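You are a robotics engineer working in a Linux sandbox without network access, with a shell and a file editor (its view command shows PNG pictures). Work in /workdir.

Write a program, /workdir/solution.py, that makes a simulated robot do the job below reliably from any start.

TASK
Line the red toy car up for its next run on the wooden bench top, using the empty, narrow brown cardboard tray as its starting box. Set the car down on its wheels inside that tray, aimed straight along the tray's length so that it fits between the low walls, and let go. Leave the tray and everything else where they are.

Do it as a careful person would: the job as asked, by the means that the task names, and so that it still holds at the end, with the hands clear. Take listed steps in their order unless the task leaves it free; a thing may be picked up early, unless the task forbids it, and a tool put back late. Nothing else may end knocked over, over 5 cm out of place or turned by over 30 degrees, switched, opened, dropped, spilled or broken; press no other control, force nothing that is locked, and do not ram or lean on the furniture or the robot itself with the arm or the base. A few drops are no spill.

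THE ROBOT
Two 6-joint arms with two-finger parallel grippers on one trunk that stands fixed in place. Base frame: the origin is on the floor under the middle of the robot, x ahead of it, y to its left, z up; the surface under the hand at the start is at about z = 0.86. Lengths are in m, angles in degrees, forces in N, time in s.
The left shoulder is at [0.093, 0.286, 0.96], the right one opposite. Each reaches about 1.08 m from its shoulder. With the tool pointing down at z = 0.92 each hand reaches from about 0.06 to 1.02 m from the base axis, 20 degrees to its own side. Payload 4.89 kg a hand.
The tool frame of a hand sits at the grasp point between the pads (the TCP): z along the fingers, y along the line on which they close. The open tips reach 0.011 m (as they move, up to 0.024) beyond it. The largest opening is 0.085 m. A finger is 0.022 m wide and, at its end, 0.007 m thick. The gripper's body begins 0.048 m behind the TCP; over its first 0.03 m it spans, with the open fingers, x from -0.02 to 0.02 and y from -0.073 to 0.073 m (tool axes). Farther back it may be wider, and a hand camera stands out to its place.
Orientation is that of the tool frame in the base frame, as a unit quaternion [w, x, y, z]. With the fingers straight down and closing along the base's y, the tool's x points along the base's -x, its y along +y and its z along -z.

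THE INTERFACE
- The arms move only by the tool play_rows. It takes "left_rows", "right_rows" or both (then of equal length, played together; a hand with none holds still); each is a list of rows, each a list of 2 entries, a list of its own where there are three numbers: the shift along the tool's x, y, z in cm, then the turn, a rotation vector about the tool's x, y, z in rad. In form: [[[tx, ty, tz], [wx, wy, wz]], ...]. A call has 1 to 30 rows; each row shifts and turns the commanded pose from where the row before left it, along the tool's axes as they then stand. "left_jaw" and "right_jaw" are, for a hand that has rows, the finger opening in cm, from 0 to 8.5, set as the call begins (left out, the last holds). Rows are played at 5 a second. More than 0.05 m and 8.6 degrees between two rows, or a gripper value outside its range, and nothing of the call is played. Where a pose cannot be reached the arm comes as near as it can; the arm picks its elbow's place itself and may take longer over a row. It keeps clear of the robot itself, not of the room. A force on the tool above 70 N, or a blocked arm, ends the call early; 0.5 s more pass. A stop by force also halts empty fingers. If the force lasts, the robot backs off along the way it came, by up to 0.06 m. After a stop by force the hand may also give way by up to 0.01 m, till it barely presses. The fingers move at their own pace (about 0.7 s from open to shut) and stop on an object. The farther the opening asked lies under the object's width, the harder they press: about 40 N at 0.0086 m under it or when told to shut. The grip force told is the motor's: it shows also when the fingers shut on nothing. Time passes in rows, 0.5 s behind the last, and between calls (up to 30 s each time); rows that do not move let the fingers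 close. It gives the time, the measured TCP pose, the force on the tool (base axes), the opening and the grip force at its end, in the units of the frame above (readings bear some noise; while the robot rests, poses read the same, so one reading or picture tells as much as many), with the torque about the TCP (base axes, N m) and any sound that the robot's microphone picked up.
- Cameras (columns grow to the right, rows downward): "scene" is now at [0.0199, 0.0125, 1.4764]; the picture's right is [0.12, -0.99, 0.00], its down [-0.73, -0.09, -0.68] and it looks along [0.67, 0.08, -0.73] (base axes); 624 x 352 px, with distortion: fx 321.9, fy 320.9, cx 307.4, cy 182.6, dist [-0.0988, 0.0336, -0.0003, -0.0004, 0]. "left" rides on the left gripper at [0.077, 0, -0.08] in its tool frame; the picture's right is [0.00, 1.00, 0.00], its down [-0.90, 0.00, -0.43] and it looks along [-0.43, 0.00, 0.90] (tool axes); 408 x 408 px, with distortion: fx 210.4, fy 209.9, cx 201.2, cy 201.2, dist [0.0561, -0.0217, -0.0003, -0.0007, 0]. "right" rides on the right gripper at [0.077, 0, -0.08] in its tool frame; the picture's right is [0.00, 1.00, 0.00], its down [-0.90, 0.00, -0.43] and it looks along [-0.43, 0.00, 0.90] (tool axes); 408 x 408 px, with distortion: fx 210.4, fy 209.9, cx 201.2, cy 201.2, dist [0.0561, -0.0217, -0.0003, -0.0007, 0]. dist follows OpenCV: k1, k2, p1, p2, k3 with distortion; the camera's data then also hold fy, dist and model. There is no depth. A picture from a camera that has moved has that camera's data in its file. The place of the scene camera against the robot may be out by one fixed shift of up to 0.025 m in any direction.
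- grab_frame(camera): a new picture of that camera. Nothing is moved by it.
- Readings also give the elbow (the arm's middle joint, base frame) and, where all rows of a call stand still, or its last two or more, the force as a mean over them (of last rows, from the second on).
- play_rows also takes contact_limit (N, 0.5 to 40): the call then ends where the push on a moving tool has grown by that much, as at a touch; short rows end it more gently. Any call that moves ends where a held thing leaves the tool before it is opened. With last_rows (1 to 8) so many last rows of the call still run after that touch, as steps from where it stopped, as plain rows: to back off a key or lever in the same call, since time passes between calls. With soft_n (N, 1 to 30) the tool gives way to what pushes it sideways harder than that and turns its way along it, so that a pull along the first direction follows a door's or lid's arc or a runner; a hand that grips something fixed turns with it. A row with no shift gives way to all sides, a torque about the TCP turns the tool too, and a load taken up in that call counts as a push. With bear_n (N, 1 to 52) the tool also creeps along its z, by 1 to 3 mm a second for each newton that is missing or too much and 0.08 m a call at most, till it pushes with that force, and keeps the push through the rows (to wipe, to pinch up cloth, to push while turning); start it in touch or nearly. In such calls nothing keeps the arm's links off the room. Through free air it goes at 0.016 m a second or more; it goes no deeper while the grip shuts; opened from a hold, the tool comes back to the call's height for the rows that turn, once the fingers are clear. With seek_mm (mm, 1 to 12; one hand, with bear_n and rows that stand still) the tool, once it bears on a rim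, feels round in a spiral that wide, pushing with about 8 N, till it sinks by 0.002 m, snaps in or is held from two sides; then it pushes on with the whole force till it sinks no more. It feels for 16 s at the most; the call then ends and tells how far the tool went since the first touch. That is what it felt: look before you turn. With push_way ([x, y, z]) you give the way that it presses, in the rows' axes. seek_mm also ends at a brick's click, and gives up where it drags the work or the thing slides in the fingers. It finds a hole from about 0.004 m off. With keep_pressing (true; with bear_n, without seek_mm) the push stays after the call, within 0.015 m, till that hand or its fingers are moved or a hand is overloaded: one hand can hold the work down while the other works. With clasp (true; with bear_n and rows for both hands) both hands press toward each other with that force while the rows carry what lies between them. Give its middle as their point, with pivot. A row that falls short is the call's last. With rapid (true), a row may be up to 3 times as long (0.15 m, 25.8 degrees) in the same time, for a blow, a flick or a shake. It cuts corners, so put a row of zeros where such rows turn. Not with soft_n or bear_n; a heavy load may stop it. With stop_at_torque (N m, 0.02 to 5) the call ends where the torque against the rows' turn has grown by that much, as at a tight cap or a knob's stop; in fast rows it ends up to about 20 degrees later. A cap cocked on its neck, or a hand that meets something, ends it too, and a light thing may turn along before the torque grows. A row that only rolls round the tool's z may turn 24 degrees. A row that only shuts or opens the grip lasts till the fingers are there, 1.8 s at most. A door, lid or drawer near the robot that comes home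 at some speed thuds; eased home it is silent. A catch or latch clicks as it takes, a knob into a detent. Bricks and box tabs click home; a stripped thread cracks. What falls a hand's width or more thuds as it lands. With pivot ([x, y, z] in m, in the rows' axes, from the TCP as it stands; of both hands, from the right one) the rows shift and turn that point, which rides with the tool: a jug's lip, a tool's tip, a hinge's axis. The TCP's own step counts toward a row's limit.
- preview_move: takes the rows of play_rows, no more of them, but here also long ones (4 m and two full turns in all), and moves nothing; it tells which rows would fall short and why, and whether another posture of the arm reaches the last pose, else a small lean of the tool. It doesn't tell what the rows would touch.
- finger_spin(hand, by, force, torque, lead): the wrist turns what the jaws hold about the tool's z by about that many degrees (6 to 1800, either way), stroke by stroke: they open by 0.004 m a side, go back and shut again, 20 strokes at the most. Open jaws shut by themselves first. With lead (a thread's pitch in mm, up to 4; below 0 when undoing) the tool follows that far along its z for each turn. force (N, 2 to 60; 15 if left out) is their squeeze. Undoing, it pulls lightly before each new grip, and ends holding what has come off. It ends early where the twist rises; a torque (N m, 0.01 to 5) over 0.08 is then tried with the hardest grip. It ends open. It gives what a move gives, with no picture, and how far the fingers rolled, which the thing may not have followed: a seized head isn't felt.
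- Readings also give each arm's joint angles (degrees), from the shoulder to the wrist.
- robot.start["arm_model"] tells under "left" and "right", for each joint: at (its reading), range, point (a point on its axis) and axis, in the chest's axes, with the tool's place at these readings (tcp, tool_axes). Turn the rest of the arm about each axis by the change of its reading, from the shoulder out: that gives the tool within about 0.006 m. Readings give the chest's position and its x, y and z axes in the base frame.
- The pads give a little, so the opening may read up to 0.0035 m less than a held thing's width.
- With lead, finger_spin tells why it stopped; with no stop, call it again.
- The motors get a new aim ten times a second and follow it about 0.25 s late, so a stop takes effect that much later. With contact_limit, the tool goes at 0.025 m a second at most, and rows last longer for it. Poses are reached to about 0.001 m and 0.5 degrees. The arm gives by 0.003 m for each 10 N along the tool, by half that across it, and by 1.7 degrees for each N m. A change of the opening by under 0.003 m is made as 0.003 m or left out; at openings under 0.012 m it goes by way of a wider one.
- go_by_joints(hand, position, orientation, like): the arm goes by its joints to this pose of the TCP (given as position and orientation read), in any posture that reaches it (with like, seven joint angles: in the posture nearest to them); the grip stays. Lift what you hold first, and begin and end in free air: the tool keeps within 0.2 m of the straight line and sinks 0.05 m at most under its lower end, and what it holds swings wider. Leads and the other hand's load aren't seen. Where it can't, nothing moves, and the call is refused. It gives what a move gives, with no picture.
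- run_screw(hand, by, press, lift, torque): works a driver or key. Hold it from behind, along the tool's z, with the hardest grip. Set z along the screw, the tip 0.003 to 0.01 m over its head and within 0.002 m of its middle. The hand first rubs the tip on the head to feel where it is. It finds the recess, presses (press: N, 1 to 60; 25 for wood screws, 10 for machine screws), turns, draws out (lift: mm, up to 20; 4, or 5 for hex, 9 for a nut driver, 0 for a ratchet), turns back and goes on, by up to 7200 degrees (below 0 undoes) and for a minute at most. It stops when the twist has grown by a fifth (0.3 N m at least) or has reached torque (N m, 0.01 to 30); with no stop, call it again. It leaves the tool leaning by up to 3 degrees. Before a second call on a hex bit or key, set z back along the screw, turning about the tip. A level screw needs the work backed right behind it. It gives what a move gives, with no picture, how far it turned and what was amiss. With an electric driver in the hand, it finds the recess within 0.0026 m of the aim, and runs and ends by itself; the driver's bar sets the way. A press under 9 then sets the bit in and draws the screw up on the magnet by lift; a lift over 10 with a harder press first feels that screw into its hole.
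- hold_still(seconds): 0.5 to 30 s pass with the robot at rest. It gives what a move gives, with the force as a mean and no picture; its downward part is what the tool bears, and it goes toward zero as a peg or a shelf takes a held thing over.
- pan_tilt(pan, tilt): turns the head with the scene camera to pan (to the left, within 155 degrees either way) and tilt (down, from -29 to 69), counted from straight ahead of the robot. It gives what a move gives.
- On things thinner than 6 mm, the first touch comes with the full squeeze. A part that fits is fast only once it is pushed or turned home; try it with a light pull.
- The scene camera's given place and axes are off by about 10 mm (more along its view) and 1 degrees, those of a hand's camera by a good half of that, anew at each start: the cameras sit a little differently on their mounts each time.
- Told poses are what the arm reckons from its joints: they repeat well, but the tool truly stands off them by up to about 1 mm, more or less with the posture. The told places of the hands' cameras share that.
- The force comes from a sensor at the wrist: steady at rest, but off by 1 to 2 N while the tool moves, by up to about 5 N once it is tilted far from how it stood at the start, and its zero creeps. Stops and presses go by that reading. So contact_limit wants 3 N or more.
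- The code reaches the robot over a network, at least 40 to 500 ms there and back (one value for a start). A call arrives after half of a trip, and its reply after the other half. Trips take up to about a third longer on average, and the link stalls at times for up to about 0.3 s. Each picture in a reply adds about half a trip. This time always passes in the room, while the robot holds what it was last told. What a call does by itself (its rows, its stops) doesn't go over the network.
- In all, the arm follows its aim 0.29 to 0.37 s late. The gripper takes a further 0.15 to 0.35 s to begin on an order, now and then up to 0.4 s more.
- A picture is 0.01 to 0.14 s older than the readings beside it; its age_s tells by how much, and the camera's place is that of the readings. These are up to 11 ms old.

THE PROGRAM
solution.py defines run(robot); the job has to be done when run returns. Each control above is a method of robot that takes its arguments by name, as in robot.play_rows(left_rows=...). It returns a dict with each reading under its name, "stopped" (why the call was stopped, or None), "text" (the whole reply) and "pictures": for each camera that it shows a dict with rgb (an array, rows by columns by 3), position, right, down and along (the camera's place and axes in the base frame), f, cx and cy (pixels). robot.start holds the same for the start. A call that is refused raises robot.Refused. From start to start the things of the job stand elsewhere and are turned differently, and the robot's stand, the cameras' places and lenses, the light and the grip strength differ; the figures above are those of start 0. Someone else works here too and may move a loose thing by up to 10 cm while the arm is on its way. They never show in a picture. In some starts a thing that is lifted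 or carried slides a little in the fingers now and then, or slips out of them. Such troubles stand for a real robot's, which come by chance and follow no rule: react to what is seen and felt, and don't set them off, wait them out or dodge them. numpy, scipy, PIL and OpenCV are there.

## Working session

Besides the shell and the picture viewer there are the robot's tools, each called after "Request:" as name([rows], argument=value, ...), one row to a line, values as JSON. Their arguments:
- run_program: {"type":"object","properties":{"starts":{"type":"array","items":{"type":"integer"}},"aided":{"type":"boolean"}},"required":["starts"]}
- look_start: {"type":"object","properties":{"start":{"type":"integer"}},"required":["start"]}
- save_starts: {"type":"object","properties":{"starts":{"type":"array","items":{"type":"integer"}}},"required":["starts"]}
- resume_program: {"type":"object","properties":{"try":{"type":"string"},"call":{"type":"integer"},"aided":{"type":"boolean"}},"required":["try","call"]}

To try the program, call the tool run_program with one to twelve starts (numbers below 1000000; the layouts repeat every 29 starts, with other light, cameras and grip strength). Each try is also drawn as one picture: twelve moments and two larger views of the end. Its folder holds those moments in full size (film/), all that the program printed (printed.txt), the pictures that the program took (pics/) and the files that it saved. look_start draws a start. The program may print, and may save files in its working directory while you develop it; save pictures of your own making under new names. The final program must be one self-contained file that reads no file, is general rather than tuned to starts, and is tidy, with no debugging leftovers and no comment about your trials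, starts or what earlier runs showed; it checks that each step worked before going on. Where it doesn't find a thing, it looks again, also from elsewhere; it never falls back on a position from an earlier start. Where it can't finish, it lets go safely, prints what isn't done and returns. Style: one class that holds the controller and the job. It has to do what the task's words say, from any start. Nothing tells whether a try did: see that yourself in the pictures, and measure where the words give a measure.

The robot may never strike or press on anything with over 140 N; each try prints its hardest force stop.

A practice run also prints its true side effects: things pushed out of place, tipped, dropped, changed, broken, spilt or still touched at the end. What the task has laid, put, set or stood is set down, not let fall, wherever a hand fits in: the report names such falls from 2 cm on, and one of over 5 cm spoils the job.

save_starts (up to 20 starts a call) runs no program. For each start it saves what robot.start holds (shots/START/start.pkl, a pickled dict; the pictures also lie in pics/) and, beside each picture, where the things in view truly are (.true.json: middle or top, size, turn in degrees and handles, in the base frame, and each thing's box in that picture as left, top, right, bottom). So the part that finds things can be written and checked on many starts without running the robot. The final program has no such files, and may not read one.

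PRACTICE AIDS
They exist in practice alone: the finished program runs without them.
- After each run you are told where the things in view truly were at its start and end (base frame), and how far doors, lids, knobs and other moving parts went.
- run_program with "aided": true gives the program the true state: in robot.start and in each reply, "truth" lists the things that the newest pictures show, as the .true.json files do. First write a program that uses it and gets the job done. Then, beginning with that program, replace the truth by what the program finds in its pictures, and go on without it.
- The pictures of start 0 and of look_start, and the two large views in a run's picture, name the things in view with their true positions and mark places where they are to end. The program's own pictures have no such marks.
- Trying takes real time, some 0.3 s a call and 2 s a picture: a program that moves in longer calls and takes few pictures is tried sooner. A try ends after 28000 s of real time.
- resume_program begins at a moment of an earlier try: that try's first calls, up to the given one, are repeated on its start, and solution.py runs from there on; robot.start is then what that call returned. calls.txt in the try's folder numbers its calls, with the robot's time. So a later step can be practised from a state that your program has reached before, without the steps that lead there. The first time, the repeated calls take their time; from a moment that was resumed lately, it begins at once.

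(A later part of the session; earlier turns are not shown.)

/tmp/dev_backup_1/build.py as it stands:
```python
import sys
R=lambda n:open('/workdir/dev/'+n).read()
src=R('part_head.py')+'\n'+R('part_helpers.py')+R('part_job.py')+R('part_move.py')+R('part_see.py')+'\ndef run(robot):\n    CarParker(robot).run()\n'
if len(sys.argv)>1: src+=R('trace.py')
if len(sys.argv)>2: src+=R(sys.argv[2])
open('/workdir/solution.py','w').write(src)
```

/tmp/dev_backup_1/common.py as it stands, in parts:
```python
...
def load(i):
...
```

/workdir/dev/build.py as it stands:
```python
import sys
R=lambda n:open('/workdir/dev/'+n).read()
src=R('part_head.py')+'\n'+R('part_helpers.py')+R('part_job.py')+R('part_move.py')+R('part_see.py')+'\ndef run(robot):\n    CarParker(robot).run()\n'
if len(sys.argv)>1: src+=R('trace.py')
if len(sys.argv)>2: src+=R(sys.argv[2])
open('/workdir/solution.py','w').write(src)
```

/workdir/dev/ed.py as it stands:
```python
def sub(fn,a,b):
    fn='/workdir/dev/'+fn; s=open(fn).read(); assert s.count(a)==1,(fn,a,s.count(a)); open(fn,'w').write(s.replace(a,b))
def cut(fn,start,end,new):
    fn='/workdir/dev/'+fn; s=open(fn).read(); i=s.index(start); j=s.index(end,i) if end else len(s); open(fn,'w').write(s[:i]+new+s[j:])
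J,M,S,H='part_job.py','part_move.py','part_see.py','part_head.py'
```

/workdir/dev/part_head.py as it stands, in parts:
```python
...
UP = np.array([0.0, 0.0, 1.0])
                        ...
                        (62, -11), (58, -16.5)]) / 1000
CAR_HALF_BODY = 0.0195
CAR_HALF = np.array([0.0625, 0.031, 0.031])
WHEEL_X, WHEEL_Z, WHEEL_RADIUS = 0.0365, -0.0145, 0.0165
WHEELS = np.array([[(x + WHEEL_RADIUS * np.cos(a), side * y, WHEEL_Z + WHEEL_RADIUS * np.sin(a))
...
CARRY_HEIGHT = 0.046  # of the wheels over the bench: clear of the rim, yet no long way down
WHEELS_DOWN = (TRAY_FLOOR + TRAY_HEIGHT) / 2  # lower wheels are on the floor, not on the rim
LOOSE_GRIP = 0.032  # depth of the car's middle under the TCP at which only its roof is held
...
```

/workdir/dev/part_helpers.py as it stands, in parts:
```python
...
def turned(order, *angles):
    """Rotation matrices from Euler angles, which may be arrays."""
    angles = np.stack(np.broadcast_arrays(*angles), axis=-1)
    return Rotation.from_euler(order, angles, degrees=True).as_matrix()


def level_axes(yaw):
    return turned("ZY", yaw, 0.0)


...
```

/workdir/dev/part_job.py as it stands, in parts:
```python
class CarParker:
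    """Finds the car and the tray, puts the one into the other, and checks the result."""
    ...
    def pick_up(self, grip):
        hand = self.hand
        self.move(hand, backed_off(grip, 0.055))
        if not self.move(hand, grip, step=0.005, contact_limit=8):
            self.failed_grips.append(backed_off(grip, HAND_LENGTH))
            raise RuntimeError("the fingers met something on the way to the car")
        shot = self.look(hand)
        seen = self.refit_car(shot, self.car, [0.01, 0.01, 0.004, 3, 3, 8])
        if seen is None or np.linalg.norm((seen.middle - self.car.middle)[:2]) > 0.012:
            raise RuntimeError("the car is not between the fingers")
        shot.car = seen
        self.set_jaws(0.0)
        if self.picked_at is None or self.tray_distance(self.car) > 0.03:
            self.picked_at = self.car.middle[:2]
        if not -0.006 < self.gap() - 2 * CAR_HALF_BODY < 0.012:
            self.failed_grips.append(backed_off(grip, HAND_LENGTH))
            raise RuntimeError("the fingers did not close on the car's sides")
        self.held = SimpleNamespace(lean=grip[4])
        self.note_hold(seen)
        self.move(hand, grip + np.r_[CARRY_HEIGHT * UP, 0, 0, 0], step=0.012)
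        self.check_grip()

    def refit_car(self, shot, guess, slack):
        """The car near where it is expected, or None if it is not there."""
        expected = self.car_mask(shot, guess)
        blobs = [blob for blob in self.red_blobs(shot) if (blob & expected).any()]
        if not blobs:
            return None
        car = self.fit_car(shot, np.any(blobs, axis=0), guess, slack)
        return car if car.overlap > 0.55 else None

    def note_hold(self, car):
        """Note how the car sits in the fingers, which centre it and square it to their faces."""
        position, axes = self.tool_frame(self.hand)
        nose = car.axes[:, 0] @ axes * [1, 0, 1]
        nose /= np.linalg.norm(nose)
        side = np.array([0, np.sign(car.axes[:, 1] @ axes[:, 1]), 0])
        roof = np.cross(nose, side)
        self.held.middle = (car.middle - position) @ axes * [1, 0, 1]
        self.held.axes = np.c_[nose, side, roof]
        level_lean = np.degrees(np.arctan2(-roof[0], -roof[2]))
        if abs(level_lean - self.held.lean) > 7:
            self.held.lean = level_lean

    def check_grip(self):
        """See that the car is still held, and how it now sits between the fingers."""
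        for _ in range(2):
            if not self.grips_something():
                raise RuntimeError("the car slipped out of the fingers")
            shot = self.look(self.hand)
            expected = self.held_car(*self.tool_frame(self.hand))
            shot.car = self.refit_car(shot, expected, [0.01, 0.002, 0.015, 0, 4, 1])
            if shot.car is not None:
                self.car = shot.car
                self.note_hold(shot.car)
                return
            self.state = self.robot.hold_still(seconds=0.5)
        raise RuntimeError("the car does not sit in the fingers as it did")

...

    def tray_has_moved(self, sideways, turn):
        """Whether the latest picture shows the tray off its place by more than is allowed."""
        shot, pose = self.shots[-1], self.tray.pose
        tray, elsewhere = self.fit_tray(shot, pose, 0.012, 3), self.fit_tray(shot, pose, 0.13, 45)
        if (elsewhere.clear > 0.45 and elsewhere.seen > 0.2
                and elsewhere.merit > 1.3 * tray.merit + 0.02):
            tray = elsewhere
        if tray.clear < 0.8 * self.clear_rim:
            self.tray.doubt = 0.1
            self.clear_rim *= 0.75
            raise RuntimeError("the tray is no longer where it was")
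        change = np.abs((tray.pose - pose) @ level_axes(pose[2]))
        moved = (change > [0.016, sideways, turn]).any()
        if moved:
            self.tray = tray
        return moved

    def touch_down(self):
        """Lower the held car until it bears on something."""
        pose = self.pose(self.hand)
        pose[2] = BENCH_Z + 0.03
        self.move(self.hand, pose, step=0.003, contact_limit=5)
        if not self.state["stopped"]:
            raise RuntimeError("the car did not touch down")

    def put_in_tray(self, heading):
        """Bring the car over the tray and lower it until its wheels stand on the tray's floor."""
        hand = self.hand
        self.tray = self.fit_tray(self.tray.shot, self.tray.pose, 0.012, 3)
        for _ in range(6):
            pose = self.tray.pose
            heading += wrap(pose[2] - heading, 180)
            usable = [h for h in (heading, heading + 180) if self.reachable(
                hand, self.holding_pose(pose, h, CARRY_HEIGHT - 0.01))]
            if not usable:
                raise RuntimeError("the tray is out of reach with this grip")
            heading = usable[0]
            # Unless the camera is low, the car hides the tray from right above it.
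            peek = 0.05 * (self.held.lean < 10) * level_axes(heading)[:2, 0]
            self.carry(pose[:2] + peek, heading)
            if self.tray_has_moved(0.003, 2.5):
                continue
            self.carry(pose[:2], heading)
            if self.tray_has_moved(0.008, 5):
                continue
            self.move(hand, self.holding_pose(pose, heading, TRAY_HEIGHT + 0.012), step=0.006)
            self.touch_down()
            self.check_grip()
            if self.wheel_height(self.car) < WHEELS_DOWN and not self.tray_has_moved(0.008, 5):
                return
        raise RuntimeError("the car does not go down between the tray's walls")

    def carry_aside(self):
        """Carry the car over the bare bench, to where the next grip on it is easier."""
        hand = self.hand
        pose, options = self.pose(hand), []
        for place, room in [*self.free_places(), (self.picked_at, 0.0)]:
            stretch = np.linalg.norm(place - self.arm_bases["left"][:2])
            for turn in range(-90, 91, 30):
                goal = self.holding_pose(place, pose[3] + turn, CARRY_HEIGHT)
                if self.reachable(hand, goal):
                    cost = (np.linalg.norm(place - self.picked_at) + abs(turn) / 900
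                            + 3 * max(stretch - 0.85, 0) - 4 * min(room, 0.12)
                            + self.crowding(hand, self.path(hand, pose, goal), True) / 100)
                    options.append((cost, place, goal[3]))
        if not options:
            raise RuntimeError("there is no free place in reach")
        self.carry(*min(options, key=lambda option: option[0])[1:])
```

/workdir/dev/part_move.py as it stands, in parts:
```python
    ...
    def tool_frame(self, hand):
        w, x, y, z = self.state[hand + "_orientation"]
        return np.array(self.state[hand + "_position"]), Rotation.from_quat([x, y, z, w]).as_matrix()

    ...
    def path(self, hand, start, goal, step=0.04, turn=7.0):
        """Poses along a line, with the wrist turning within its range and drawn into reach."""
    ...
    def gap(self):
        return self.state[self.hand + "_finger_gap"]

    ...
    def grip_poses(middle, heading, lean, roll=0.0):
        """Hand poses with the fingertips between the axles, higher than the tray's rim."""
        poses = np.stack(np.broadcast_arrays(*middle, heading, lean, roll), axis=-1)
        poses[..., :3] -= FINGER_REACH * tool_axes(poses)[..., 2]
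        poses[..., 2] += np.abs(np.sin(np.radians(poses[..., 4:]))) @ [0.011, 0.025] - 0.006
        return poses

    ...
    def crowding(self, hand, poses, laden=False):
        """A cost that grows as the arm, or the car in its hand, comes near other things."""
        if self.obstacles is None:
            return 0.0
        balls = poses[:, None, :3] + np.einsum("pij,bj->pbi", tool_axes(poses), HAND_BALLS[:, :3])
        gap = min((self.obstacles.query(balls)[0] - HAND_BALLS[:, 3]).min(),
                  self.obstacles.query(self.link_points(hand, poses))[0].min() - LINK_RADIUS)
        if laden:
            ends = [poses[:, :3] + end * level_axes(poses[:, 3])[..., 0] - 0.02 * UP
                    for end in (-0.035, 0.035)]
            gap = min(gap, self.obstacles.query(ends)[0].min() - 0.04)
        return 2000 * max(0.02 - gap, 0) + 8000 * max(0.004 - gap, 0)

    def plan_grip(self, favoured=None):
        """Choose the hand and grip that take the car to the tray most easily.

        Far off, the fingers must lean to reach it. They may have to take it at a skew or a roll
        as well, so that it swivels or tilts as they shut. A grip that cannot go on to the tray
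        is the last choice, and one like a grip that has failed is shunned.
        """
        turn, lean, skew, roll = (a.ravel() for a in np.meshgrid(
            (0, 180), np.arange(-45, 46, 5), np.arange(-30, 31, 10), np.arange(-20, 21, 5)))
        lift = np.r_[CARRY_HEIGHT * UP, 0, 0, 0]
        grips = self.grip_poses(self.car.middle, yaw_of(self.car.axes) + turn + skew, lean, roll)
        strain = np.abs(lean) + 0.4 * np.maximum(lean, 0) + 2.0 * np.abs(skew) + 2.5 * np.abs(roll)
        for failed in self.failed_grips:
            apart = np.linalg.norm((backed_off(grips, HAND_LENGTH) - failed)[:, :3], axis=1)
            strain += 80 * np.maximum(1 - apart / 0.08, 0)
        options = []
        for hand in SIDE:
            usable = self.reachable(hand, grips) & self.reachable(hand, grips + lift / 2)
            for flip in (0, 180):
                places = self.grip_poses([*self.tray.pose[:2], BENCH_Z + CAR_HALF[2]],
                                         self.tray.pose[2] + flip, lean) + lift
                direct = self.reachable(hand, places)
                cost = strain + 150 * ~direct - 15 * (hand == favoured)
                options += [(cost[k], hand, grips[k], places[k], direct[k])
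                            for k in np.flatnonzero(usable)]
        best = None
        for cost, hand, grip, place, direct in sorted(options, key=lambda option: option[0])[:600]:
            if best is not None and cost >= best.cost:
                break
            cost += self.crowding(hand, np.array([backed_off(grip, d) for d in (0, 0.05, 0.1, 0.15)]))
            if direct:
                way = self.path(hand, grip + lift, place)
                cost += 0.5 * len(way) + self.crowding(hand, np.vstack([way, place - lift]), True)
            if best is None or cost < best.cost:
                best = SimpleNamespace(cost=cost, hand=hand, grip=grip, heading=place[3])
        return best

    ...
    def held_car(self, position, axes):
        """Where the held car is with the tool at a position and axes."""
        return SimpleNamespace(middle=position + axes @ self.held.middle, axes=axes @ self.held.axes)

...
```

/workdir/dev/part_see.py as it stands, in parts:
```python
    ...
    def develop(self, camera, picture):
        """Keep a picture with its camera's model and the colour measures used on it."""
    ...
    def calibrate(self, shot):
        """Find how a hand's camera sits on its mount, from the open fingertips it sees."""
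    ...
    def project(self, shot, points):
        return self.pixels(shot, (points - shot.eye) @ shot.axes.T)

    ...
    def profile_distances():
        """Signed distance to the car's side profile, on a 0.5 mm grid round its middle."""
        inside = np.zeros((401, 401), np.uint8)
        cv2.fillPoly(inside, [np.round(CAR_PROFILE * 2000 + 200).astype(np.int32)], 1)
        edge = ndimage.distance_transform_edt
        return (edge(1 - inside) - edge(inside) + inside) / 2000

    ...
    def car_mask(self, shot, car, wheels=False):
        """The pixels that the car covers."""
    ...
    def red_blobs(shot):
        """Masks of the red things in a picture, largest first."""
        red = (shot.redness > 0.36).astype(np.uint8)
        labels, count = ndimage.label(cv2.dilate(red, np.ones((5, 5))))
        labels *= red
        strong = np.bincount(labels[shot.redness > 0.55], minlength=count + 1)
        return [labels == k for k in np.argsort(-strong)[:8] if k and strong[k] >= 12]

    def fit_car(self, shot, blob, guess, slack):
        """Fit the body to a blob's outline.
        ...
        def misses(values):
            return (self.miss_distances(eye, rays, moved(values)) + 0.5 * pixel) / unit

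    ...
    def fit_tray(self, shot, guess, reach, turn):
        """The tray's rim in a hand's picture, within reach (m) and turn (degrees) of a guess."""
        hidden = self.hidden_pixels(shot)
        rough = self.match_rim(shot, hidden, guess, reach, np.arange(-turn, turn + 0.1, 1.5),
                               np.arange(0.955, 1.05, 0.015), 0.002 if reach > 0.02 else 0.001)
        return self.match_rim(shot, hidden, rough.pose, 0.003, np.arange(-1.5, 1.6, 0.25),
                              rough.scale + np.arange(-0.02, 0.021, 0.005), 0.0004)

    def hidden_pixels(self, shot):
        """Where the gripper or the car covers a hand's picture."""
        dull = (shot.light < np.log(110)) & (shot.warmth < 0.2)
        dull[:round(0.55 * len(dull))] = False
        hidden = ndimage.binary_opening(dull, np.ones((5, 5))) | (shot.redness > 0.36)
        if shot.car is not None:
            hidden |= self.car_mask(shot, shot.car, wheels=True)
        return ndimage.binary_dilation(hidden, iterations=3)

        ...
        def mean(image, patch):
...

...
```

```bash
cd /workdir/dev && cat t_plan.py; python3 - <<'E'
from ed import *
cut(J,'    def tray_has_moved','    def touch_down','''    def tray_has_moved(self, in_view):
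        """Whether the latest picture shows the tray off its place.

        Less is asked of a picture in which the car may hide most of the rim.
        """
        shot, pose = self.shots[-1], self.tray.pose
        tray, elsewhere = self.fit_tray(shot, pose, 0.012, 3), self.fit_tray(shot, pose, 0.13, 45)
        if (elsewhere.clear > 0.45 and elsewhere.seen > 0.2
                and elsewhere.merit > 1.3 * tray.merit + 0.02):
            tray = elsewhere
        if tray.clear < 0.8 * self.clear_rim:
            if not in_view:
                return False
            self.tray.doubt = 0.1
            self.clear_rim *= 0.75
            raise RuntimeError("the tray is no longer where it was")
        change = np.abs((tray.pose - pose) @ level_axes(pose[2]))
        moved = (change > ([0.016, 0.003, 2.5] if in_view else [0.016, 0.008, 5])).any()
        if moved:
            self.tray = tray
        return moved

''')
sub(J,'self.tray_has_moved(0.003, 2.5)','self.tray_has_moved(in_view=True)')
sub(J,'if self.tray_has_moved(0.008, 5):','if self.tray_has_moved(in_view=False):')
sub(J,'not self.tray_has_moved(0.008, 5):','not self.tray_has_moved(in_view=False):')
sub(J,'''            expected = self.held_car(*self.tool_frame(self.hand))
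            shot.car = self.refit_car(shot, expected, [0.01, 0.002, 0.015, 0, 4, 1])
''','''            position, axes = self.tool_frame(self.hand)
            fits = [self.refit_car(shot, self.held_car(position - sunk * UP, axes),
                                   [0.01, 0.002, 0.015, 0, 4, 1]) for sunk in (0, 0.025)]
            shot.car = min(filter(None, fits), key=lambda fit: fit.cost, default=None)
''')
sub(M,"poses[..., 2] += np.abs(np.sin(np.radians(poses[..., 4:]))) @ [0.011, 0.025] - 0.006","poses[..., 2] += 0.011 * np.abs(np.sin(np.radians(poses[..., 4]))) - 0.006")
E
python3 build.py dev
```

```text
from t_obs import *
import time
np.set_printoptions(precision=3,suppress=True)
ims=[]
for f in sys.argv[1:]:
    j=prep(f,4); t=time.time(); j.map_obstacles(); t1=time.time(); p=j.plan_grip(); print(f[-7:],p.hand,round(p.cost),p.grip,round(p.heading),'t %.2f %.2f'%(t1-t,time.time()-t1))
    im=np.zeros(S.MAP.shape[:2]+(3,),np.uint8); im[j.bare]=(90,140,190)
    ij=lambda p:(int(round((p[1]+0.7)/S.CELL)),int(round((p[0]-0.25)/S.CELL)))
    if j.obstacles is not None:
        for q in j.obstacles.data: cv2.circle(im,ij(q),1,(0,0,int(60+(q[2]-0.86)*1100)),-1)
    im[np.abs(S.outside_box(S.MAP,j.tray.pose[:2],j.tray.pose[2],S.TRAY_HALF))<0.003]=(255,255,255)
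    im[np.abs(S.outside_box(S.MAP,j.car.middle[:2],S.yaw_of(j.car.axes),S.CAR_HALF[:2]))<0.003]=(255,0,255)
    if 'egg boiler lid' in j.T: cv2.circle(im,ij(j.T['egg boiler lid']['centre']),18,(0,255,0),1)
    if 'rubber duck' in j.T: cv2.circle(im,ij(j.T['rubber duck']['centre']),8,(0,255,0),1)
    ims.append(np.ascontiguousarray(im[::-1,::-1]))
while len(ims)%4: ims.append(ims[0]*0)
cv2.imwrite('/tmp/map.png',np.vstack([np.hstack(ims[i:i+4]) for i in range(0,len(ims),4)]))
```

```bash
cd /workdir/dev && cat t_obs.py | head -40; nproc
```

```text
import sys,pickle,numpy as np,cv2,glob
import importlib.util
spec=importlib.util.spec_from_file_location('sol','/workdir/solution.py'); S=importlib.util.module_from_spec(spec); spec.loader.exec_module(S)
from types import SimpleNamespace as N
from scipy import ndimage
def prep(f,n=6):
    d=pickle.load(open(f+'/log.pkl','rb'))
    j=S.CarParker(N(start=d['start']))
    for l in d['log'][:n]:
        j.state=l['state']
        if l['cam']!='scene' and j.state[l['cam']+'_finger_gap']<0.08: break
        sh=j.develop(l['cam'],l['pic']); sh.rgb=l['pic']['rgb']
        if sh.jaws_open: j.calibrate(sh)
    for sh,h in zip(j.shots,('left','right')): sh.rgb=d['start']['pictures'][h]['rgb']
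    T={}
    for tt in [d['start'].get('truth')]+[l['truth'] for l in d['log']]:
        for t in tt or []:
            if 'centre' in t: T.setdefault(t['name'],t)
    c=T['toy car']; t=T['egg tray']
    j.car=N(middle=np.array(c['centre']),axes=S.level_axes(c['yaw'])); j.tray=N(pose=np.r_[t['centre'][:2],t['yaw']],doubt=0)
    j.picked_at=j.car.middle[:2]; j.T=T
    return j
if __name__=='__main__':
  rows=[]
  for f in sys.argv[1:]:
    j=prep(f); B=np.array(j.T['egg boiler lid']['centre'][:2]); i0,j0=((B-[0.25,-0.7])/S.CELL).astype(int)
    sl=(slice(i0-40,i0+60),slice(j0-40,j0+60)); row=[]
    for sh in j.shots:
        if sh.jaws_open and sh.eye[2]>1.03:
            v=j.bench_view(sh,0.86)
            if v.seen[i0-20:i0+20,j0-20:j0+20].mean()<0.15: continue
            uv=j.project(sh,np.dstack([S.MAP,np.full(S.MAP.shape[:2],0.86)])); im=cv2.remap(sh.rgb[...,::-1].copy(),uv,None,1)
            c=np.zeros_like(im); c[v.seen]=(0,0,200); c[v.wood]=(90,140,190); c[v.glare]=255
            for a in (im,c): cv2.circle(a,(int(j0),int(i0)),18,(0,255,0),1)
            row.append(cv2.resize(np.hstack([im[sl][::-1,::-1],c[sl][::-1,::-1]]),None,fx=1.6,fy=1.6))
            blue = (sh.warmth < np.percentile(sh.warmth, 10) - 0.22) & (sh.light > np.log(70))
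            lab,n=ndimage.label(ndimage.binary_opening(blue,np.ones((3,3))))
    for sh in j.shots:
        if not sh.jaws_open: continue
        blue = (sh.warmth < np.percentile(sh.warmth, 10) - 0.22) & (sh.light > np.log(70))
2
```

```bash
cd /workdir/dev && cat > t_hold.py <<'E'
from t_obs import *
np.set_printoptions(precision=1,suppress=True)
for f in sys.argv[1:]:
    d=pickle.load(open(f+'/log.pkl','rb'))
    j=S.CarParker(N(start=d['start'])); prev=None
    for i,l in enumerate(d['log']):
        if l['cam']=='scene': continue
        j.state=l['state']; j.hand=l['cam']
        sh=j.develop(l['cam'],l['pic'])
        if sh.jaws_open: j.calibrate(sh)
        t=[t for t in l['truth'] if t['name']=='toy car']
        if not t: continue
        t=t[0]; c=np.array(t['centre'])
        if j.gap()>0.08:
            j.held=N(lean=j.pose(j.hand)[4]); j.note_hold(N(middle=c,axes=S.level_axes(t['yaw']))); continue
        if not 0.03<j.gap()<0.052: continue
        p,ax=j.tool_frame(j.hand)
        fits=[j.refit_car(sh,j.held_car(p-s*S.UP,ax),[0.01,0.002,0.015,0,4,1]) for s in (0,0.025)]
        best=min(filter(None,fits),key=lambda f:f.cost,default=None)
        errs=[np.linalg.norm(x.middle-c) for x in fits if x]
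        if best is None or max(errs)>0.006 or len(errs)<2:
            print(f[-11:],i,'hang %.0f'%((p[2]-c[2])*1000),'gap %.0f'%(j.gap()*1000),' | '.join('None' if x is None else f"{(x.middle-c)*1000} c{x.cost:.0f} o{x.overlap:.2f}{'*' if x is best else ''}" for x in fits))
        if best: j.note_hold(best)
E
python3 t_hold.py ../runs/012_start* ../runs/011_start5[01] ../runs/009_start3[46] ../runs/010_start4[34]
```

```text
012_start51 6 hang 44 gap 39 [ 1.7 -8.5 25.4] c109 o0.62 | [ 1.   5.1 22. ] c103 o0.57*
012_start64 24 hang 18 gap 38 [-1.9  0.8 -8.2] c56 o0.87* | [-1.9  0.7 -8.2] c57 o0.87
011_start51 7 hang 18 gap 38 [ 3.1 -3.2  6.7] c106 o0.72* | [1.5 3.3 6.7] c114 o0.73
011_start51 8 hang 18 gap 38 [ 5.1 -7.4  5.5] c96 o0.76* | [ 5.1 -7.6  5.6] c97 o0.76
011_start51 9 hang 19 gap 38 [ 6.5 -7.9  5.2] c90 o0.77* | [ 5.8 -6.8  4.6] c94 o0.77
011_start51 10 hang 19 gap 38 [ 7.5 -7.6  4.1] c87 o0.77* | [ 7.6 -7.6  4.3] c89 o0.77
011_start51 11 hang 20 gap 38 [ 7.7 -6.8  4.5] c87 o0.77* | [ 7.1 -5.7  5.6] c87 o0.75
011_start51 12 hang 20 gap 38 [10.  -6.4  2.2] c74 o0.80* | [10.1 -6.4  2.3] c75 o0.79
```

```bash
cd /workdir/dev && cat > /tmp/ov.py <<'E'
import sys; sys.path.insert(0,'/workdir/dev')
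from t_obs import *
f=sys.argv[1]; K=list(map(int,sys.argv[2:]))
d=pickle.load(open(f+'/log.pkl','rb'))
j=S.CarParker(N(start=d['start'])); ims=[]
for i,l in enumerate(d['log']):
    if l['cam']=='scene': continue
    j.state=l['state']; j.hand=l['cam']
    sh=j.develop(l['cam'],l['pic'])
    if sh.jaws_open: j.calibrate(sh)
    if i in K:
        t=[t for t in l['truth'] if t['name']=='toy car'][0]; print(t, l['pic'].get('age_s'), j.pose(j.hand))
        car=N(middle=np.array(t['centre']),axes=S.level_axes(t['yaw']))
        im=cv2.resize(l['pic']['rgb'][...,::-1].copy(),None,fx=2,fy=2)
        for m,c in ((j.car_mask(sh,car),(0,255,0)),(sh.redness>0.36,(255,255,0))):
            cs=cv2.findContours(m.astype(np.uint8),cv2.RETR_EXTERNAL,1)[0]; cv2.drawContours(im,[x*2 for x in cs],-1,c,1)
        ims.append(im[200:,200:620])
cv2.imwrite('/tmp/show.png',np.hstack(ims))
E
python3 /tmp/ov.py ../runs/012_start51 5 6
```

```text
{'name': 'toy car', 'centre': [0.938, -0.025, 0.891], 'size': [0.125, 0.062, 0.062], 'yaw': -89.0, 'tilt': 0, 'foot_top_z': [0.86, 0.922]} 0.024 [ 9.36000000e-01 -1.11000000e-02  9.10300000e-01  9.11633907e+01
 -3.99486997e+01 -5.09716308e+00]
{'name': 'toy car', 'centre': [0.938, -0.025, 0.911], 'size': [0.125, 0.062, 0.062], 'yaw': -90.0, 'tilt': 0, 'foot_top_z': [0.88, 0.942]} 0.04 [ 9.35700000e-01 -1.18000000e-02  9.55200000e-01  9.06430858e+01
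 -3.97730728e+01 -5.11436824e+00]
```

View /tmp/show.png

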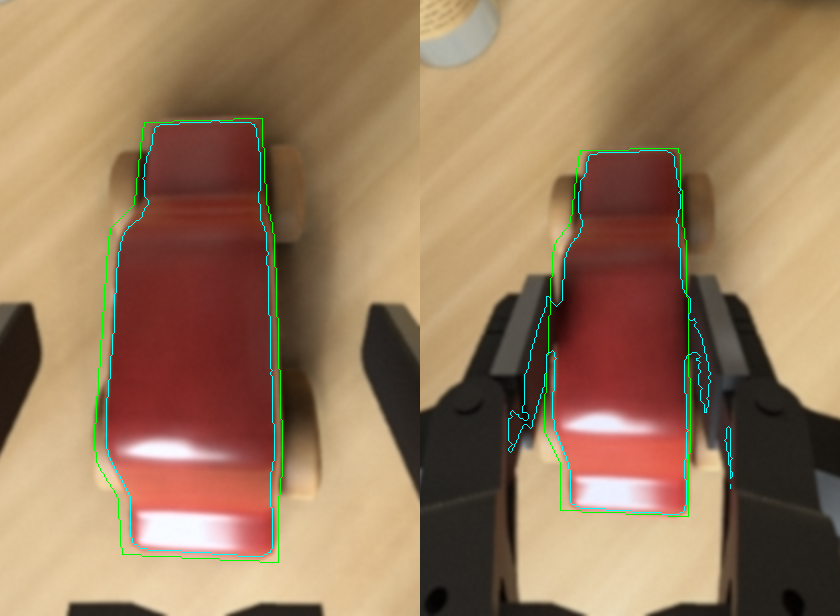

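```bash
cd /workdir/dev && cat > /tmp/st.py <<'E'
import sys; sys.path.insert(0,'/workdir/dev')
from t_obs import *
np.set_printoptions(precision=0,suppress=True)
for f in sys.argv[1:]:
    d=pickle.load(open(f+'/log.pkl','rb'))
    j=S.CarParker(N(start=d['start'])); A=[];B=[];n=0
    for i,l in enumerate(d['log'][:12]):
        if l['cam']=='scene': continue
        j.state=l['state']; j.hand=l['cam']
        sh=j.develop(l['cam'],l['pic'])
        if sh.jaws_open and i<5: j.calibrate(sh)
        t=[t for t in l['truth'] if t['name']=='toy car']
        if not t or j.gap()>0.05 or t[0]['tilt']>3: continue
        t=t[0]; m=j.car_mask(sh,N(middle=np.array(t['centre']),axes=S.level_axes(t['yaw'])))
        red=sh.redness>0.36; R=cv2.GaussianBlur(l['pic']['rgb'].astype(np.float32),(0,0),0.7)[...,0]
        A+=list(R[red&ndimage.binary_erosion(m,iterations=3)]); B+=list(R[red&~ndimage.binary_dilation(m,iterations=2)&ndimage.binary_dilation(m,iterations=40)]); n+=1
    if n: print(f[-11:],'car R',np.percentile(A,[0.5,2,10,50]),'spill n',len(B)//n,np.percentile(B or [0],[10,50,90,98]))
E
python3 /tmp/st.py ../runs/012_start* ../runs/011_start* ../runs/009_start*
```

```text
012_start51 car R [ 43.  63.  90. 120.] spill n 742 [48. 57. 63. 70.]
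012_start56 car R [ 86.  91.  99. 111.] spill n 7 [44. 55. 65. 66.]
012_start57 car R [ 39.  60.  88. 123.] spill n 42 [46. 53. 63. 66.]
012_start60 car R [ 49.  68.  94. 154.] spill n 169 [ 27.  37.  45. 202.]
012_start64 car R [ 24.  39.  70. 141.] spill n 103 [15. 25. 31. 35.]
012_start69 car R [ 37.  55.  81. 116.] spill n 136 [126. 139. 162. 176.]
011_start49 car R [ 39.  56.  80. 113.] spill n 109 [ 22. 127. 144. 147.]
011_start50 car R [ 69.  93. 103. 127.] spill n 13 [36. 45. 53. 55.]
011_start51 car R [21. 36. 66. 96.] spill n 754 [33. 72. 88. 95.]
011_start52 car R [17. 21. 39. 83.] spill n 3156 [105. 141. 172. 184.]
011_start53 car R [ 43.  62. 114. 177.] spill n 260 [176. 188. 204. 211.]
011_start54 car R [ 44.  60.  92. 133.] spill n 47 [27. 33. 41. 47.]
011_start60 car R [ 46.  67.  94. 154.] spill n 160 [ 31.  38.  44. 197.]
011_start64 car R [ 53.  70.  96. 133.] spill n 282 [ 87. 150. 163. 166.]
011_start69 car R [ 34.  49.  77. 115.] spill n 158 [125. 134. 159. 172.]
009_start29 car R [ 60.  74.  97. 116.] spill n 9 [24. 28. 32. 34.]
009_start30 car R [ 67.  89. 121. 230.] spill n 121 [ 37.  50. 242. 249.]
009_start31 car R [ 34.  52.  72. 119.] spill n 35 [ 14.  23.  33. 109.]
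009_start32 car R [ 53.  70.  90. 104.] spill n 3 [16. 19. 34. 41.]
009_start33 car R [ 38.  49.  77. 124.] spill n 27 [19. 23. 28. 49.]
009_start34 car R [ 44.  56.  76. 155.] spill n 32 [111. 117. 122. 123.]
009_start35 car R [ 52.  69.  91. 133.] spill n 534 [108. 166. 173. 176.]
009_start36 car R [ 45.  59.  91. 175.] spill n 27 [47. 55. 61. 63.]
009_start37 car R [ 50.  68.  97. 127.] spill n 33 [35. 43. 49. 51.]
009_start38 car R [ 21.  30.  64. 158.] spill n 35 [ 22.  76. 193. 198.]
009_start39 car R [30. 45. 60. 95.] spill n 4 [10. 14. 23. 24.]
009_start40 car R [30. 43. 68. 99.] spill n 381 [110. 119. 126. 132.]
```

```bash
cd /workdir/dev && cat > t_hold.py <<'E'
from t_obs import *
import itertools,os
np.set_printoptions(precision=1,suppress=True)
def cases(f):
    d=pickle.load(open(f+'/log.pkl','rb'))
    j=S.CarParker(N(start=d['start'])); out=[]; held=None
    for i,l in enumerate(d['log']):
        if l['cam']=='scene': continue
        j.state=l['state']; j.hand=l['cam']
        sh=j.develop(l['cam'],l['pic'])
        if sh.jaws_open: j.calibrate(sh)
        t=[t for t in l['truth'] if t['name']=='toy car']
        if not t: continue
        t=t[0]; c=np.array(t['centre'])
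        if j.gap()>0.08:
            j.held=N(lean=j.pose(j.hand)[4]); j.note_hold(N(middle=c,axes=S.level_axes(t['yaw']))); continue
        if not 0.03<j.gap()<0.052: continue
        import copy
        s2=copy.copy(sh); s2.warmth=s2.tint=None; s2.light=s2.light.astype(np.float16); s2.redness=s2.redness.astype(np.float16)
        out.append((f[-11:],i,s2,j.tool_frame(j.hand),copy.copy(j.held),c,j.gap(),t['tilt']))
    return out
if not os.path.exists('/tmp/hold.pkl'):
    C=[]
    for f in sorted(glob.glob('../runs/01[012]_start*')+glob.glob('../runs/009_start*')): C+=cases(f)
    pickle.dump(C,open('/tmp/hold.pkl','wb'))
C=pickle.load(open('/tmp/hold.pkl','rb')); print(len(C))
j=S.CarParker.__new__(S.CarParker); j.profile=j.profile_distances()
def fingers(sh,p,ax,gap):
    m=np.zeros(sh.light.shape,np.uint8)
    for s in (-1,1):
        pts=np.array(list(itertools.product((-0.012,0.012),(s*0.0185,s*0.06),(-0.04,0.022))))
        uv=j.project(sh,p+pts@ax.T); uv=uv[uv[:,0]>-1000]
        cv2.fillConvexPoly(m,cv2.convexHull(np.round(uv).astype(np.int32)),1)
    return m>0
mode=sys.argv[1]
fc=cv2.findContours
E=[]
for name,i,sh,(p,ax),held,c,gap,tilt in C[::int(sys.argv[2])]+[x for x in C if x[0]=='012_start51' and x[1]==6]:
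    j.held=held; sh.redness=sh.redness.astype(np.float32)
    if 'o' in mode:
        sh=N(**vars(sh)); sh.redness=sh.redness*ndimage.binary_opening(sh.redness>0.36,np.ones((1,17)))
    if 'f' in mode:
        fm=fingers(sh,p,ax,gap)
        def fc2(*a):
            cs=np.vstack(fc(*a)[0]); return ([cs[~fm[cs[:,0,1],cs[:,0,0]]]],)
        cv2.findContours=fc2
    fits=[j.refit_car(sh,j.held_car(p-s*S.UP,ax),[0.01,0.002,0.015,0,4,1]) for s in ((0,0.025) if '2' in mode else (0,))]
    best=min(filter(None,fits),key=lambda f:f.cost,default=None)
    e=(best.middle-c)*1000 if best else np.full(3,99.)
    E.append(e)
    if np.abs(e).max()>6: print(name,i,'hang %.0f'%((p[2]-c[2])*1000),'tilt',tilt,e,best and f"c{best.cost:.0f} o{best.overlap:.2f}")
E=np.array(E); print(mode,'rms xy',np.sqrt(np.mean(E[:,:2].clip(-20,20)**2)*2).round(2),'z mean',E[:,2].clip(-20,20).mean().round(2),'z sd',E[:,2].clip(-20,20).std().round(2))
E
time python3 t_hold.py n 2; python3 t_hold.py o 2 > /tmp/o.txt & python3 t_hold.py f 2; wait; cat /tmp/o.txt
```

```text
399
399
399Traceback (most recent call last):
  File "/workdir/dev/t_hold.py", line 47, in <module>
    fits=[j.refit_car(sh,j.held_car(p-s*S.UP,ax),[0.01,0.002,0.015,0,4,1]) for s in ((0,0.025) if '2' in mode else (0,))]
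          ~~~~~~~~~~~^^^^^^^^^^^^^^^^^^^^^^^^^^^^^^^^^^^^^^^^^^^^^^^^^^^^^
  File "/workdir/solution.py", line 1026, in w
    _out.append(f"{self.state['time']:6.1f} {name}({', '.join(map(_f,a[args:])) if args is not False else ''}) {_f(r)}")
                   ^^^^^^^^^^
AttributeError: 'CarParker' object has no attribute 'state'

real	1m20.729s
user	1m10.854s
sys	0m11.290s
Traceback (most recent call last):
  File "/workdir/dev/t_hold.py", line 47, in <module>
    fits=[j.refit_car(sh,j.held_car(p-s*S.UP,ax),[0.01,0.002,0.015,0,4,1]) for s in ((0,0.025) if '2' in mode else (0,))]
          ~~~~~~~~~~~^^^^^^^^^^^^^^^^^^^^^^^^^^^^^^^^^^^^^^^^^^^^^^^^^^^^^
  File "/workdir/solution.py", line 1026, in w
    _out.append(f"{self.state['time']:6.1f} {name}({', '.join(map(_f,a[args:])) if args is not False else ''}) {_f(r)}")
                   ^^^^^^^^^^
AttributeError: 'CarParker' object has no attribute 'state'
Traceback (most recent call last):
  File "/workdir/dev/t_hold.py", line 47, in <module>
    fits=[j.refit_car(sh,j.held_car(p-s*S.UP,ax),[0.01,0.002,0.015,0,4,1]) for s in ((0,0.025) if '2' in mode else (0,))]
          ~~~~~~~~~~~^^^^^^^^^^^^^^^^^^^^^^^^^^^^^^^^^^^^^^^^^^^^^^^^^^^^^
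  File "/workdir/solution.py", line 1026, in w
    _out.append(f"{self.state['time']:6.1f} {name}({', '.join(map(_f,a[args:])) if args is not False else ''}) {_f(r)}")
                   ^^^^^^^^^^
AttributeError: 'CarParker' object has no attribute 'state'
```

```bash
cd /workdir/dev && sed -i "s/^j=S.CarParker.__new__(S.CarParker); /j=S.CarParker.__new__(S.CarParker); j.state={'time':0}; /" t_hold.py; export OMP_NUM_THREADS=1 OPENBLAS_NUM_THREADS=1; time python3 t_hold.py n 2; python3 t_hold.py o 2 > /tmp/o.txt & python3 t_hold.py f 2; wait; cat /tmp/o.txt
```

```text
399
009_start35 5 hang 16 tilt 0 [-2.  -1.3 -6.9] c36 o0.91
009_start35 7 hang 15 tilt 0 [-1.8 -1.  -7.8] c38 o0.90
010_start42 16 hang 12 tilt 11 [-1.4  1.8  6.6] c82 o0.74
010_start47 18 hang 22 tilt 11 [-0.3 -2.6  6.1] c82 o0.76
010_start47 36 hang 27 tilt 9 [-0.4 -1.9  6.5] c80 o0.77
011_start51 8 hang 18 tilt 1 [0.4 4.2 7.1] c110 o0.75
011_start51 10 hang 19 tilt 6 [0.2 3.3 7.1] c100 o0.75
011_start51 12 hang 20 tilt 13 [-0.2  3.3  6. ] c88 o0.79
011_start53 7 hang 17 tilt 0 [-2.5  0.8 -7.8] c56 o0.88
011_start53 9 hang 17 tilt 4 [-1.6  1.3 -9.3] c61 o0.88
012_start51 6 hang 44 tilt 0 [ 1.7 -8.5 25.4] c109 o0.62
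012_start51 6 hang 44 tilt 0 [ 1.7 -8.5 25.4] c109 o0.62
n rms xy 1.75 z mean -1.0 z sd 3.26
399
009_start35 5 hang 16 tilt 0 [-0.8 -1.1 -7.8] c13 o0.92
009_start35 7 hang 15 tilt 0 [-0.  -1.1 -8.7] c14 o0.93
009_start37 14 hang 14 tilt 0 [  0.4   0.4 -10. ] c55 o0.84
009_start37 16 hang 14 tilt 0 [ 0.7  0.9 -8.2] c53 o0.83
010_start44 20 hang 9 tilt 13 [ -1.4  -3.1 -12.9] c46 o0.92
010_start47 5 hang 16 tilt 1 [ 1.4 -0.8 -6.3] c48 o0.90
011_start50 8 hang 15 tilt 0 [ 0.3  1.2 -6.8] c48 o0.82
011_start53 7 hang 17 tilt 0 [ -1.6   0.8 -10.7] c29 o0.91
011_start53 9 hang 17 tilt 4 [ -0.5   0.9 -11.3] c25 o0.90
011_start53 11 hang 16 tilt 7 [  0.4   0.1 -10.6] c26 o0.90
011_start53 15 hang 17 tilt 2 [ -0.5   0.5 -10.2] c55 o0.86
012_start64 23 hang 17 tilt 0 [  0.1  -0.1 -11.5] c29 o0.91
f rms xy 1.63 z mean -2.38 z sd 2.52
399
009_start34 16 hang 14 tilt 0 [-1.1  0.1 -6.5] c46 o0.92
009_start35 5 hang 16 tilt 0 [-2.3 -1.3 -7. ] c35 o0.90
009_start35 7 hang 15 tilt 0 [-1.4 -1.3 -8. ] c37 o0.91
009_start35 9 hang 15 tilt 0 [-1.8 -1.7 -7.2] c36 o0.91
010_start47 5 hang 16 tilt 1 [ 1.  -0.7 -8.5] c49 o0.89
011_start53 7 hang 17 tilt 0 [-2.6  0.6 -9.5] c58 o0.90
011_start53 9 hang 17 tilt 4 [ -1.6   0.3 -10.4] c60 o0.90
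011_start53 11 hang 16 tilt 7 [-0.7  0.2 -9.5] c60 o0.89
011_start53 13 hang 16 tilt 11 [ 0.3  0.  -6.5] c57 o0.85
011_start53 15 hang 17 tilt 2 [-1.4  0.6 -9.2] c70 o0.85
011_start69 13 hang 17 tilt 0 [ 0.5 -2.4 -7.3] c45 o0.86
012_start64 23 hang 17 tilt 0 [-1.6  0.5 -9.4] c54 o0.88
012_start69 13 hang 17 tilt 0 [-0.1 -1.5 -6.4] c43 o0.86
o rms xy 1.49 z mean -2.19 z sd 2.47
real	0m8.956s
user	0m8.679s
sys	0m0.240s
```

```bash
cd /workdir/dev && cat > t_hold2.py <<'E'
from t_obs import *
np.set_printoptions(precision=1,suppress=True)
C=[x for x in pickle.load(open('/tmp/hold.pkl','rb')) if not x[0].startswith('010')]
j=S.CarParker.__new__(S.CarParker); j.state={'time':0}; P=j.profile_distances(); j.profile=P
md=S.CarParker.miss_distances
for x in C: x[2].redness=x[2].redness.astype(np.float32)*ndimage.binary_opening(x[2].redness>0.36,np.ones((1,17)))
for margin,ps in eval(sys.argv[1]):
    j.miss_distances=lambda e,r,c: md(j,e,r,c)+margin/1000
    E=[];A=[]
    for name,i,sh,(p,ax),held,c,gap,tilt in C:
        j.held=held; g=j.held_car(p,ax)
        f=j.refit_car(sh,g,[0.01,0.002,0.015,0,ps,1])
        E.append((f.middle-c)*1000 if f else np.full(3,99.)); A.append(np.degrees(np.arcsin(f.axes[2,0])-np.arcsin(g.axes[2,0])) if f else 0)
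    E=np.array(E);A=np.array(A); print(margin,ps,'xy',np.percentile(np.linalg.norm(E[:,:2],axis=1),[50,90,100]),'z',np.percentile(E[:,2],[0,5,50,95,100]),'pitch',np.percentile(A,[0,5,50,95,100]),flush=True)
E
export OMP_NUM_THREADS=1 OPENBLAS_NUM_THREADS=1; python3 t_hold2.py "[(0,4),(0,2),(0,1),(0.3,4)]" > /tmp/o.txt & python3 t_hold2.py "[(0.3,2),(0.3,1),(0.6,2),(0.6,1)]"; wait; cat /tmp/o.txt
```

```text
0.3 2 xy [1.3 2.6 4.9] z [-7.7 -4.4 -1.   0.9  2.9] pitch [-5.9 -3.2  0.1  2.8  7.2]
0.3 1 xy [1.3 2.5 5.1] z [-5.7 -3.1 -1.   0.9  2.9] pitch [-3.  -1.8  0.1  1.2  2.4]
0.6 2 xy [1.6 3.2 6.5] z [-7.1 -3.3  0.1  1.9  4. ] pitch [-6.3 -3.  -0.1  2.7  9. ]
0.6 1 xy [1.5 3.2 6.4] z [-4.8 -2.2  0.1  1.9  4. ] pitch [-2.9 -1.7  0.   1.3  2.5]
0 4 xy [1.2 2.1 4.6] z [-10.4  -7.2  -2.1  -0.    1.9] pitch [-11.   -4.5  -0.1   3.8  12. ]
0 2 xy [1.2 2.  3.5] z [-8.8 -5.4 -2.1 -0.   2.1] pitch [-5.5 -3.5  0.   2.7  6.9]
0 1 xy [1.2 1.9 3.6] z [-6.5 -4.4 -1.9  0.   2.1] pitch [-3.4 -2.3  0.   1.6  2.6]
0.3 4 xy [1.3 2.7 4.9] z [-9.3 -6.4 -1.   0.8  2.9] pitch [-11.   -4.2   0.    4.3  12.6]
```

```bash
cd /workdir/dev && cat > t_hold2.py <<'E'
from t_obs import *
np.set_printoptions(precision=2,suppress=True)
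C=[x for x in pickle.load(open('/tmp/hold.pkl','rb')) if not x[0].startswith('010')]
j=S.CarParker.__new__(S.CarParker); j.state={'time':0}; P=j.profile_distances(); j.profile=P
md=S.CarParker.miss_distances
for x in C: x[2].redness=x[2].redness.astype(np.float32)*ndimage.binary_opening(x[2].redness>0.36,np.ones((1,17)))
j.miss_distances=lambda e,r,c: md(j,e,r,c)+0.3/1000
for off in eval(sys.argv[1]):
    E=[];A=[];R=[];D=[]
    for name,i,sh,(p,ax),held,c,gap,tilt in C:
        j.held=held; g0=j.held_car(p,ax); g=N(middle=g0.middle,axes=g0.axes@S.turned('ZY',0,off))
        f=j.refit_car(sh,g,[0.01,0.002,0.015,0,0,1])
        b=j.refit_car(sh,N(middle=g.middle-0.02*S.UP,axes=g.axes),[0.01,0.002,0.015,0,10,1])
        R.append(b.cost/f.cost if f and b else 0); D.append(f.cost-b.cost if f and b else 99)
        E.append((f.middle-c)*1000 if f else np.full(3,99.)); A.append(np.degrees(np.arcsin(b.axes[2,0])-np.arcsin(g0.axes[2,0])) if b else 99)
    E=np.array(E);A=np.array(A); q=[0,5,25,50,75,95,100]; print(off,'z',np.percentile(E[:,2],q),'\n  pitchB',np.percentile(A,q),'\n  ratio',np.percentile(R,q),'\n  diff',np.percentile(D,q),flush=True)
E
export OMP_NUM_THREADS=1 OPENBLAS_NUM_THREADS=1; python3 t_hold2.py "[0,10]" > /tmp/o.txt & python3 t_hold2.py "[20,-15]"; wait; cat /tmp/o.txt
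```

```text
20 z [-9.75 -7.61 -3.55 -0.05  6.36 12.96 16.02] 
  pitchB [-36.07 -20.39 -13.73  -5.74  -3.46   2.05  13.23] 
  ratio [0.24 0.35 0.51 0.61 0.94 1.04 1.27] 
  diff [-17.6   -2.39   3.5   28.08  38.61  50.81  55.79]
-15 z [-7.41 -3.48  0.51  1.76  4.22  9.67 12.02] 
  pitchB [-11.68  -4.05   0.18   2.1    6.64  13.01  17.92] 
  ratio [0.21 0.33 0.54 0.72 0.85 0.99 1.01] 
  diff [-0.84  0.99  7.86 18.83 31.6  53.56 77.7 ]
0 z [-4.79 -2.96 -1.8  -0.87  0.    1.16  3.13] 
  pitchB [-14.23  -5.18  -2.53  -1.14   1.24   7.98  16.71] 
  ratio [0.58 0.76 0.92 0.99 1.01 1.07 1.38] 
  diff [-14.86  -3.2   -0.52   0.46   3.36   8.7   13.12]
10 z [-8.04 -5.14 -2.45 -0.81  1.86  5.73  9.84] 
  pitchB [-19.51 -13.08  -6.11  -4.03  -1.25   3.45  13.23] 
  ratio [0.27 0.45 0.72 0.83 0.93 1.1  1.62] 
  diff [-29.62  -4.64   3.31   7.8   15.47  37.69  51.03]
```

```bash
cd /workdir/dev && python3 - <<'E'
from ed import *
cut(J,'''            position, axes = self.tool_frame(self.hand)
            fits = [''','''            if shot.car is not None:
                self.car = shot.car''','''            position, axes = self.tool_frame(self.hand)
            fits = []
            for sunk, pitch in ((0.0, 0), (0.02, 10)):
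                guess = self.held_car(position - sunk * UP, axes)
                fit = self.refit_car(shot, guess, [0.01, 0.002, 0.015, 0, pitch, 1])
                if fit is not None:
                    fit.cost += 2 * pitch  # a pitch shows poorly, so it needs a far better fit
                    fits.append(fit)
            shot.car = min(fits, key=lambda fit: fit.cost, default=None)
''')
sub(J,'''        """The car near where it is expected, or None if it is not there."""
        expected = self.car_mask(shot, guess)
        blobs = [blob for blob in self.red_blobs(shot) if (blob & expected).any()]
        if not blobs:
            return None
        car = self.fit_car(shot, np.any(blobs, axis=0), guess, slack)
''','''        """The car between the fingers, or None if it is not near where it is expected."""
        expected = self.car_mask(shot, guess)
        # Narrow streaks of red are the car's reflection in the fingers.
        blobs = [ndimage.binary_opening(blob, np.ones((1, 17))) for blob in self.red_blobs(shot)]
        blobs = [blob for blob in blobs if (blob & expected).any()]
        if not blobs:
            return None
        car = self.fit_car(shot, np.any(blobs, axis=0), guess, slack)
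''')
sub(J,'[0.01, 0.01, 0.004, 3, 3, 8]','[0.01, 0.01, 0.004, 1, 1, 8]')
sub(S,'+ 0.5 * pixel) / unit','+ 0.5 * pixel + WORN_EDGE) / unit')
sub(H,'CAR_HALF_BODY = 0.0195\n','CAR_HALF_BODY = 0.0195\nWORN_EDGE = 0.0003  # by which the red paint ends short of the outline\n')
# lowered pose belongs to every laden way
sub(M,'''        balls = poses[:, None, :3]''','''        if laden:
            poses = np.vstack([poses, poses[-1] - LIFT])
        balls = poses[:, None, :3]''')
sub(M,'''        lift = np.r_[CARRY_HEIGHT * UP, 0, 0, 0]
''','')
sub(M,'grips + lift / 2','grips + LIFT / 2')
sub(M,'lean) + lift','lean) + LIFT')
sub(M,'grip + lift, place','grip + LIFT, place')
sub(M,'self.crowding(hand, np.vstack([way, place - lift]), True)','self.crowding(hand, way, laden=True)')
sub(J,'grip + np.r_[CARRY_HEIGHT * UP, 0, 0, 0]','grip + LIFT')
sub(J,'self.path(hand, pose, goal), True)','self.path(hand, pose, goal), laden=True)')
sub(H,'WHEELS_DOWN =','LIFT = np.array([0, 0, CARRY_HEIGHT, 0, 0, 0])\nWHEELS_DOWN =')
sub(M,'''"""A cost that grows as the arm, or the car in its hand, comes near other things."""''','''"""A cost that grows as the arm comes near other things.

        A laden hand has the car in it, and sets it down at the end.
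        """''')
E
python3 build.py dev
```

```text
(no output)
```

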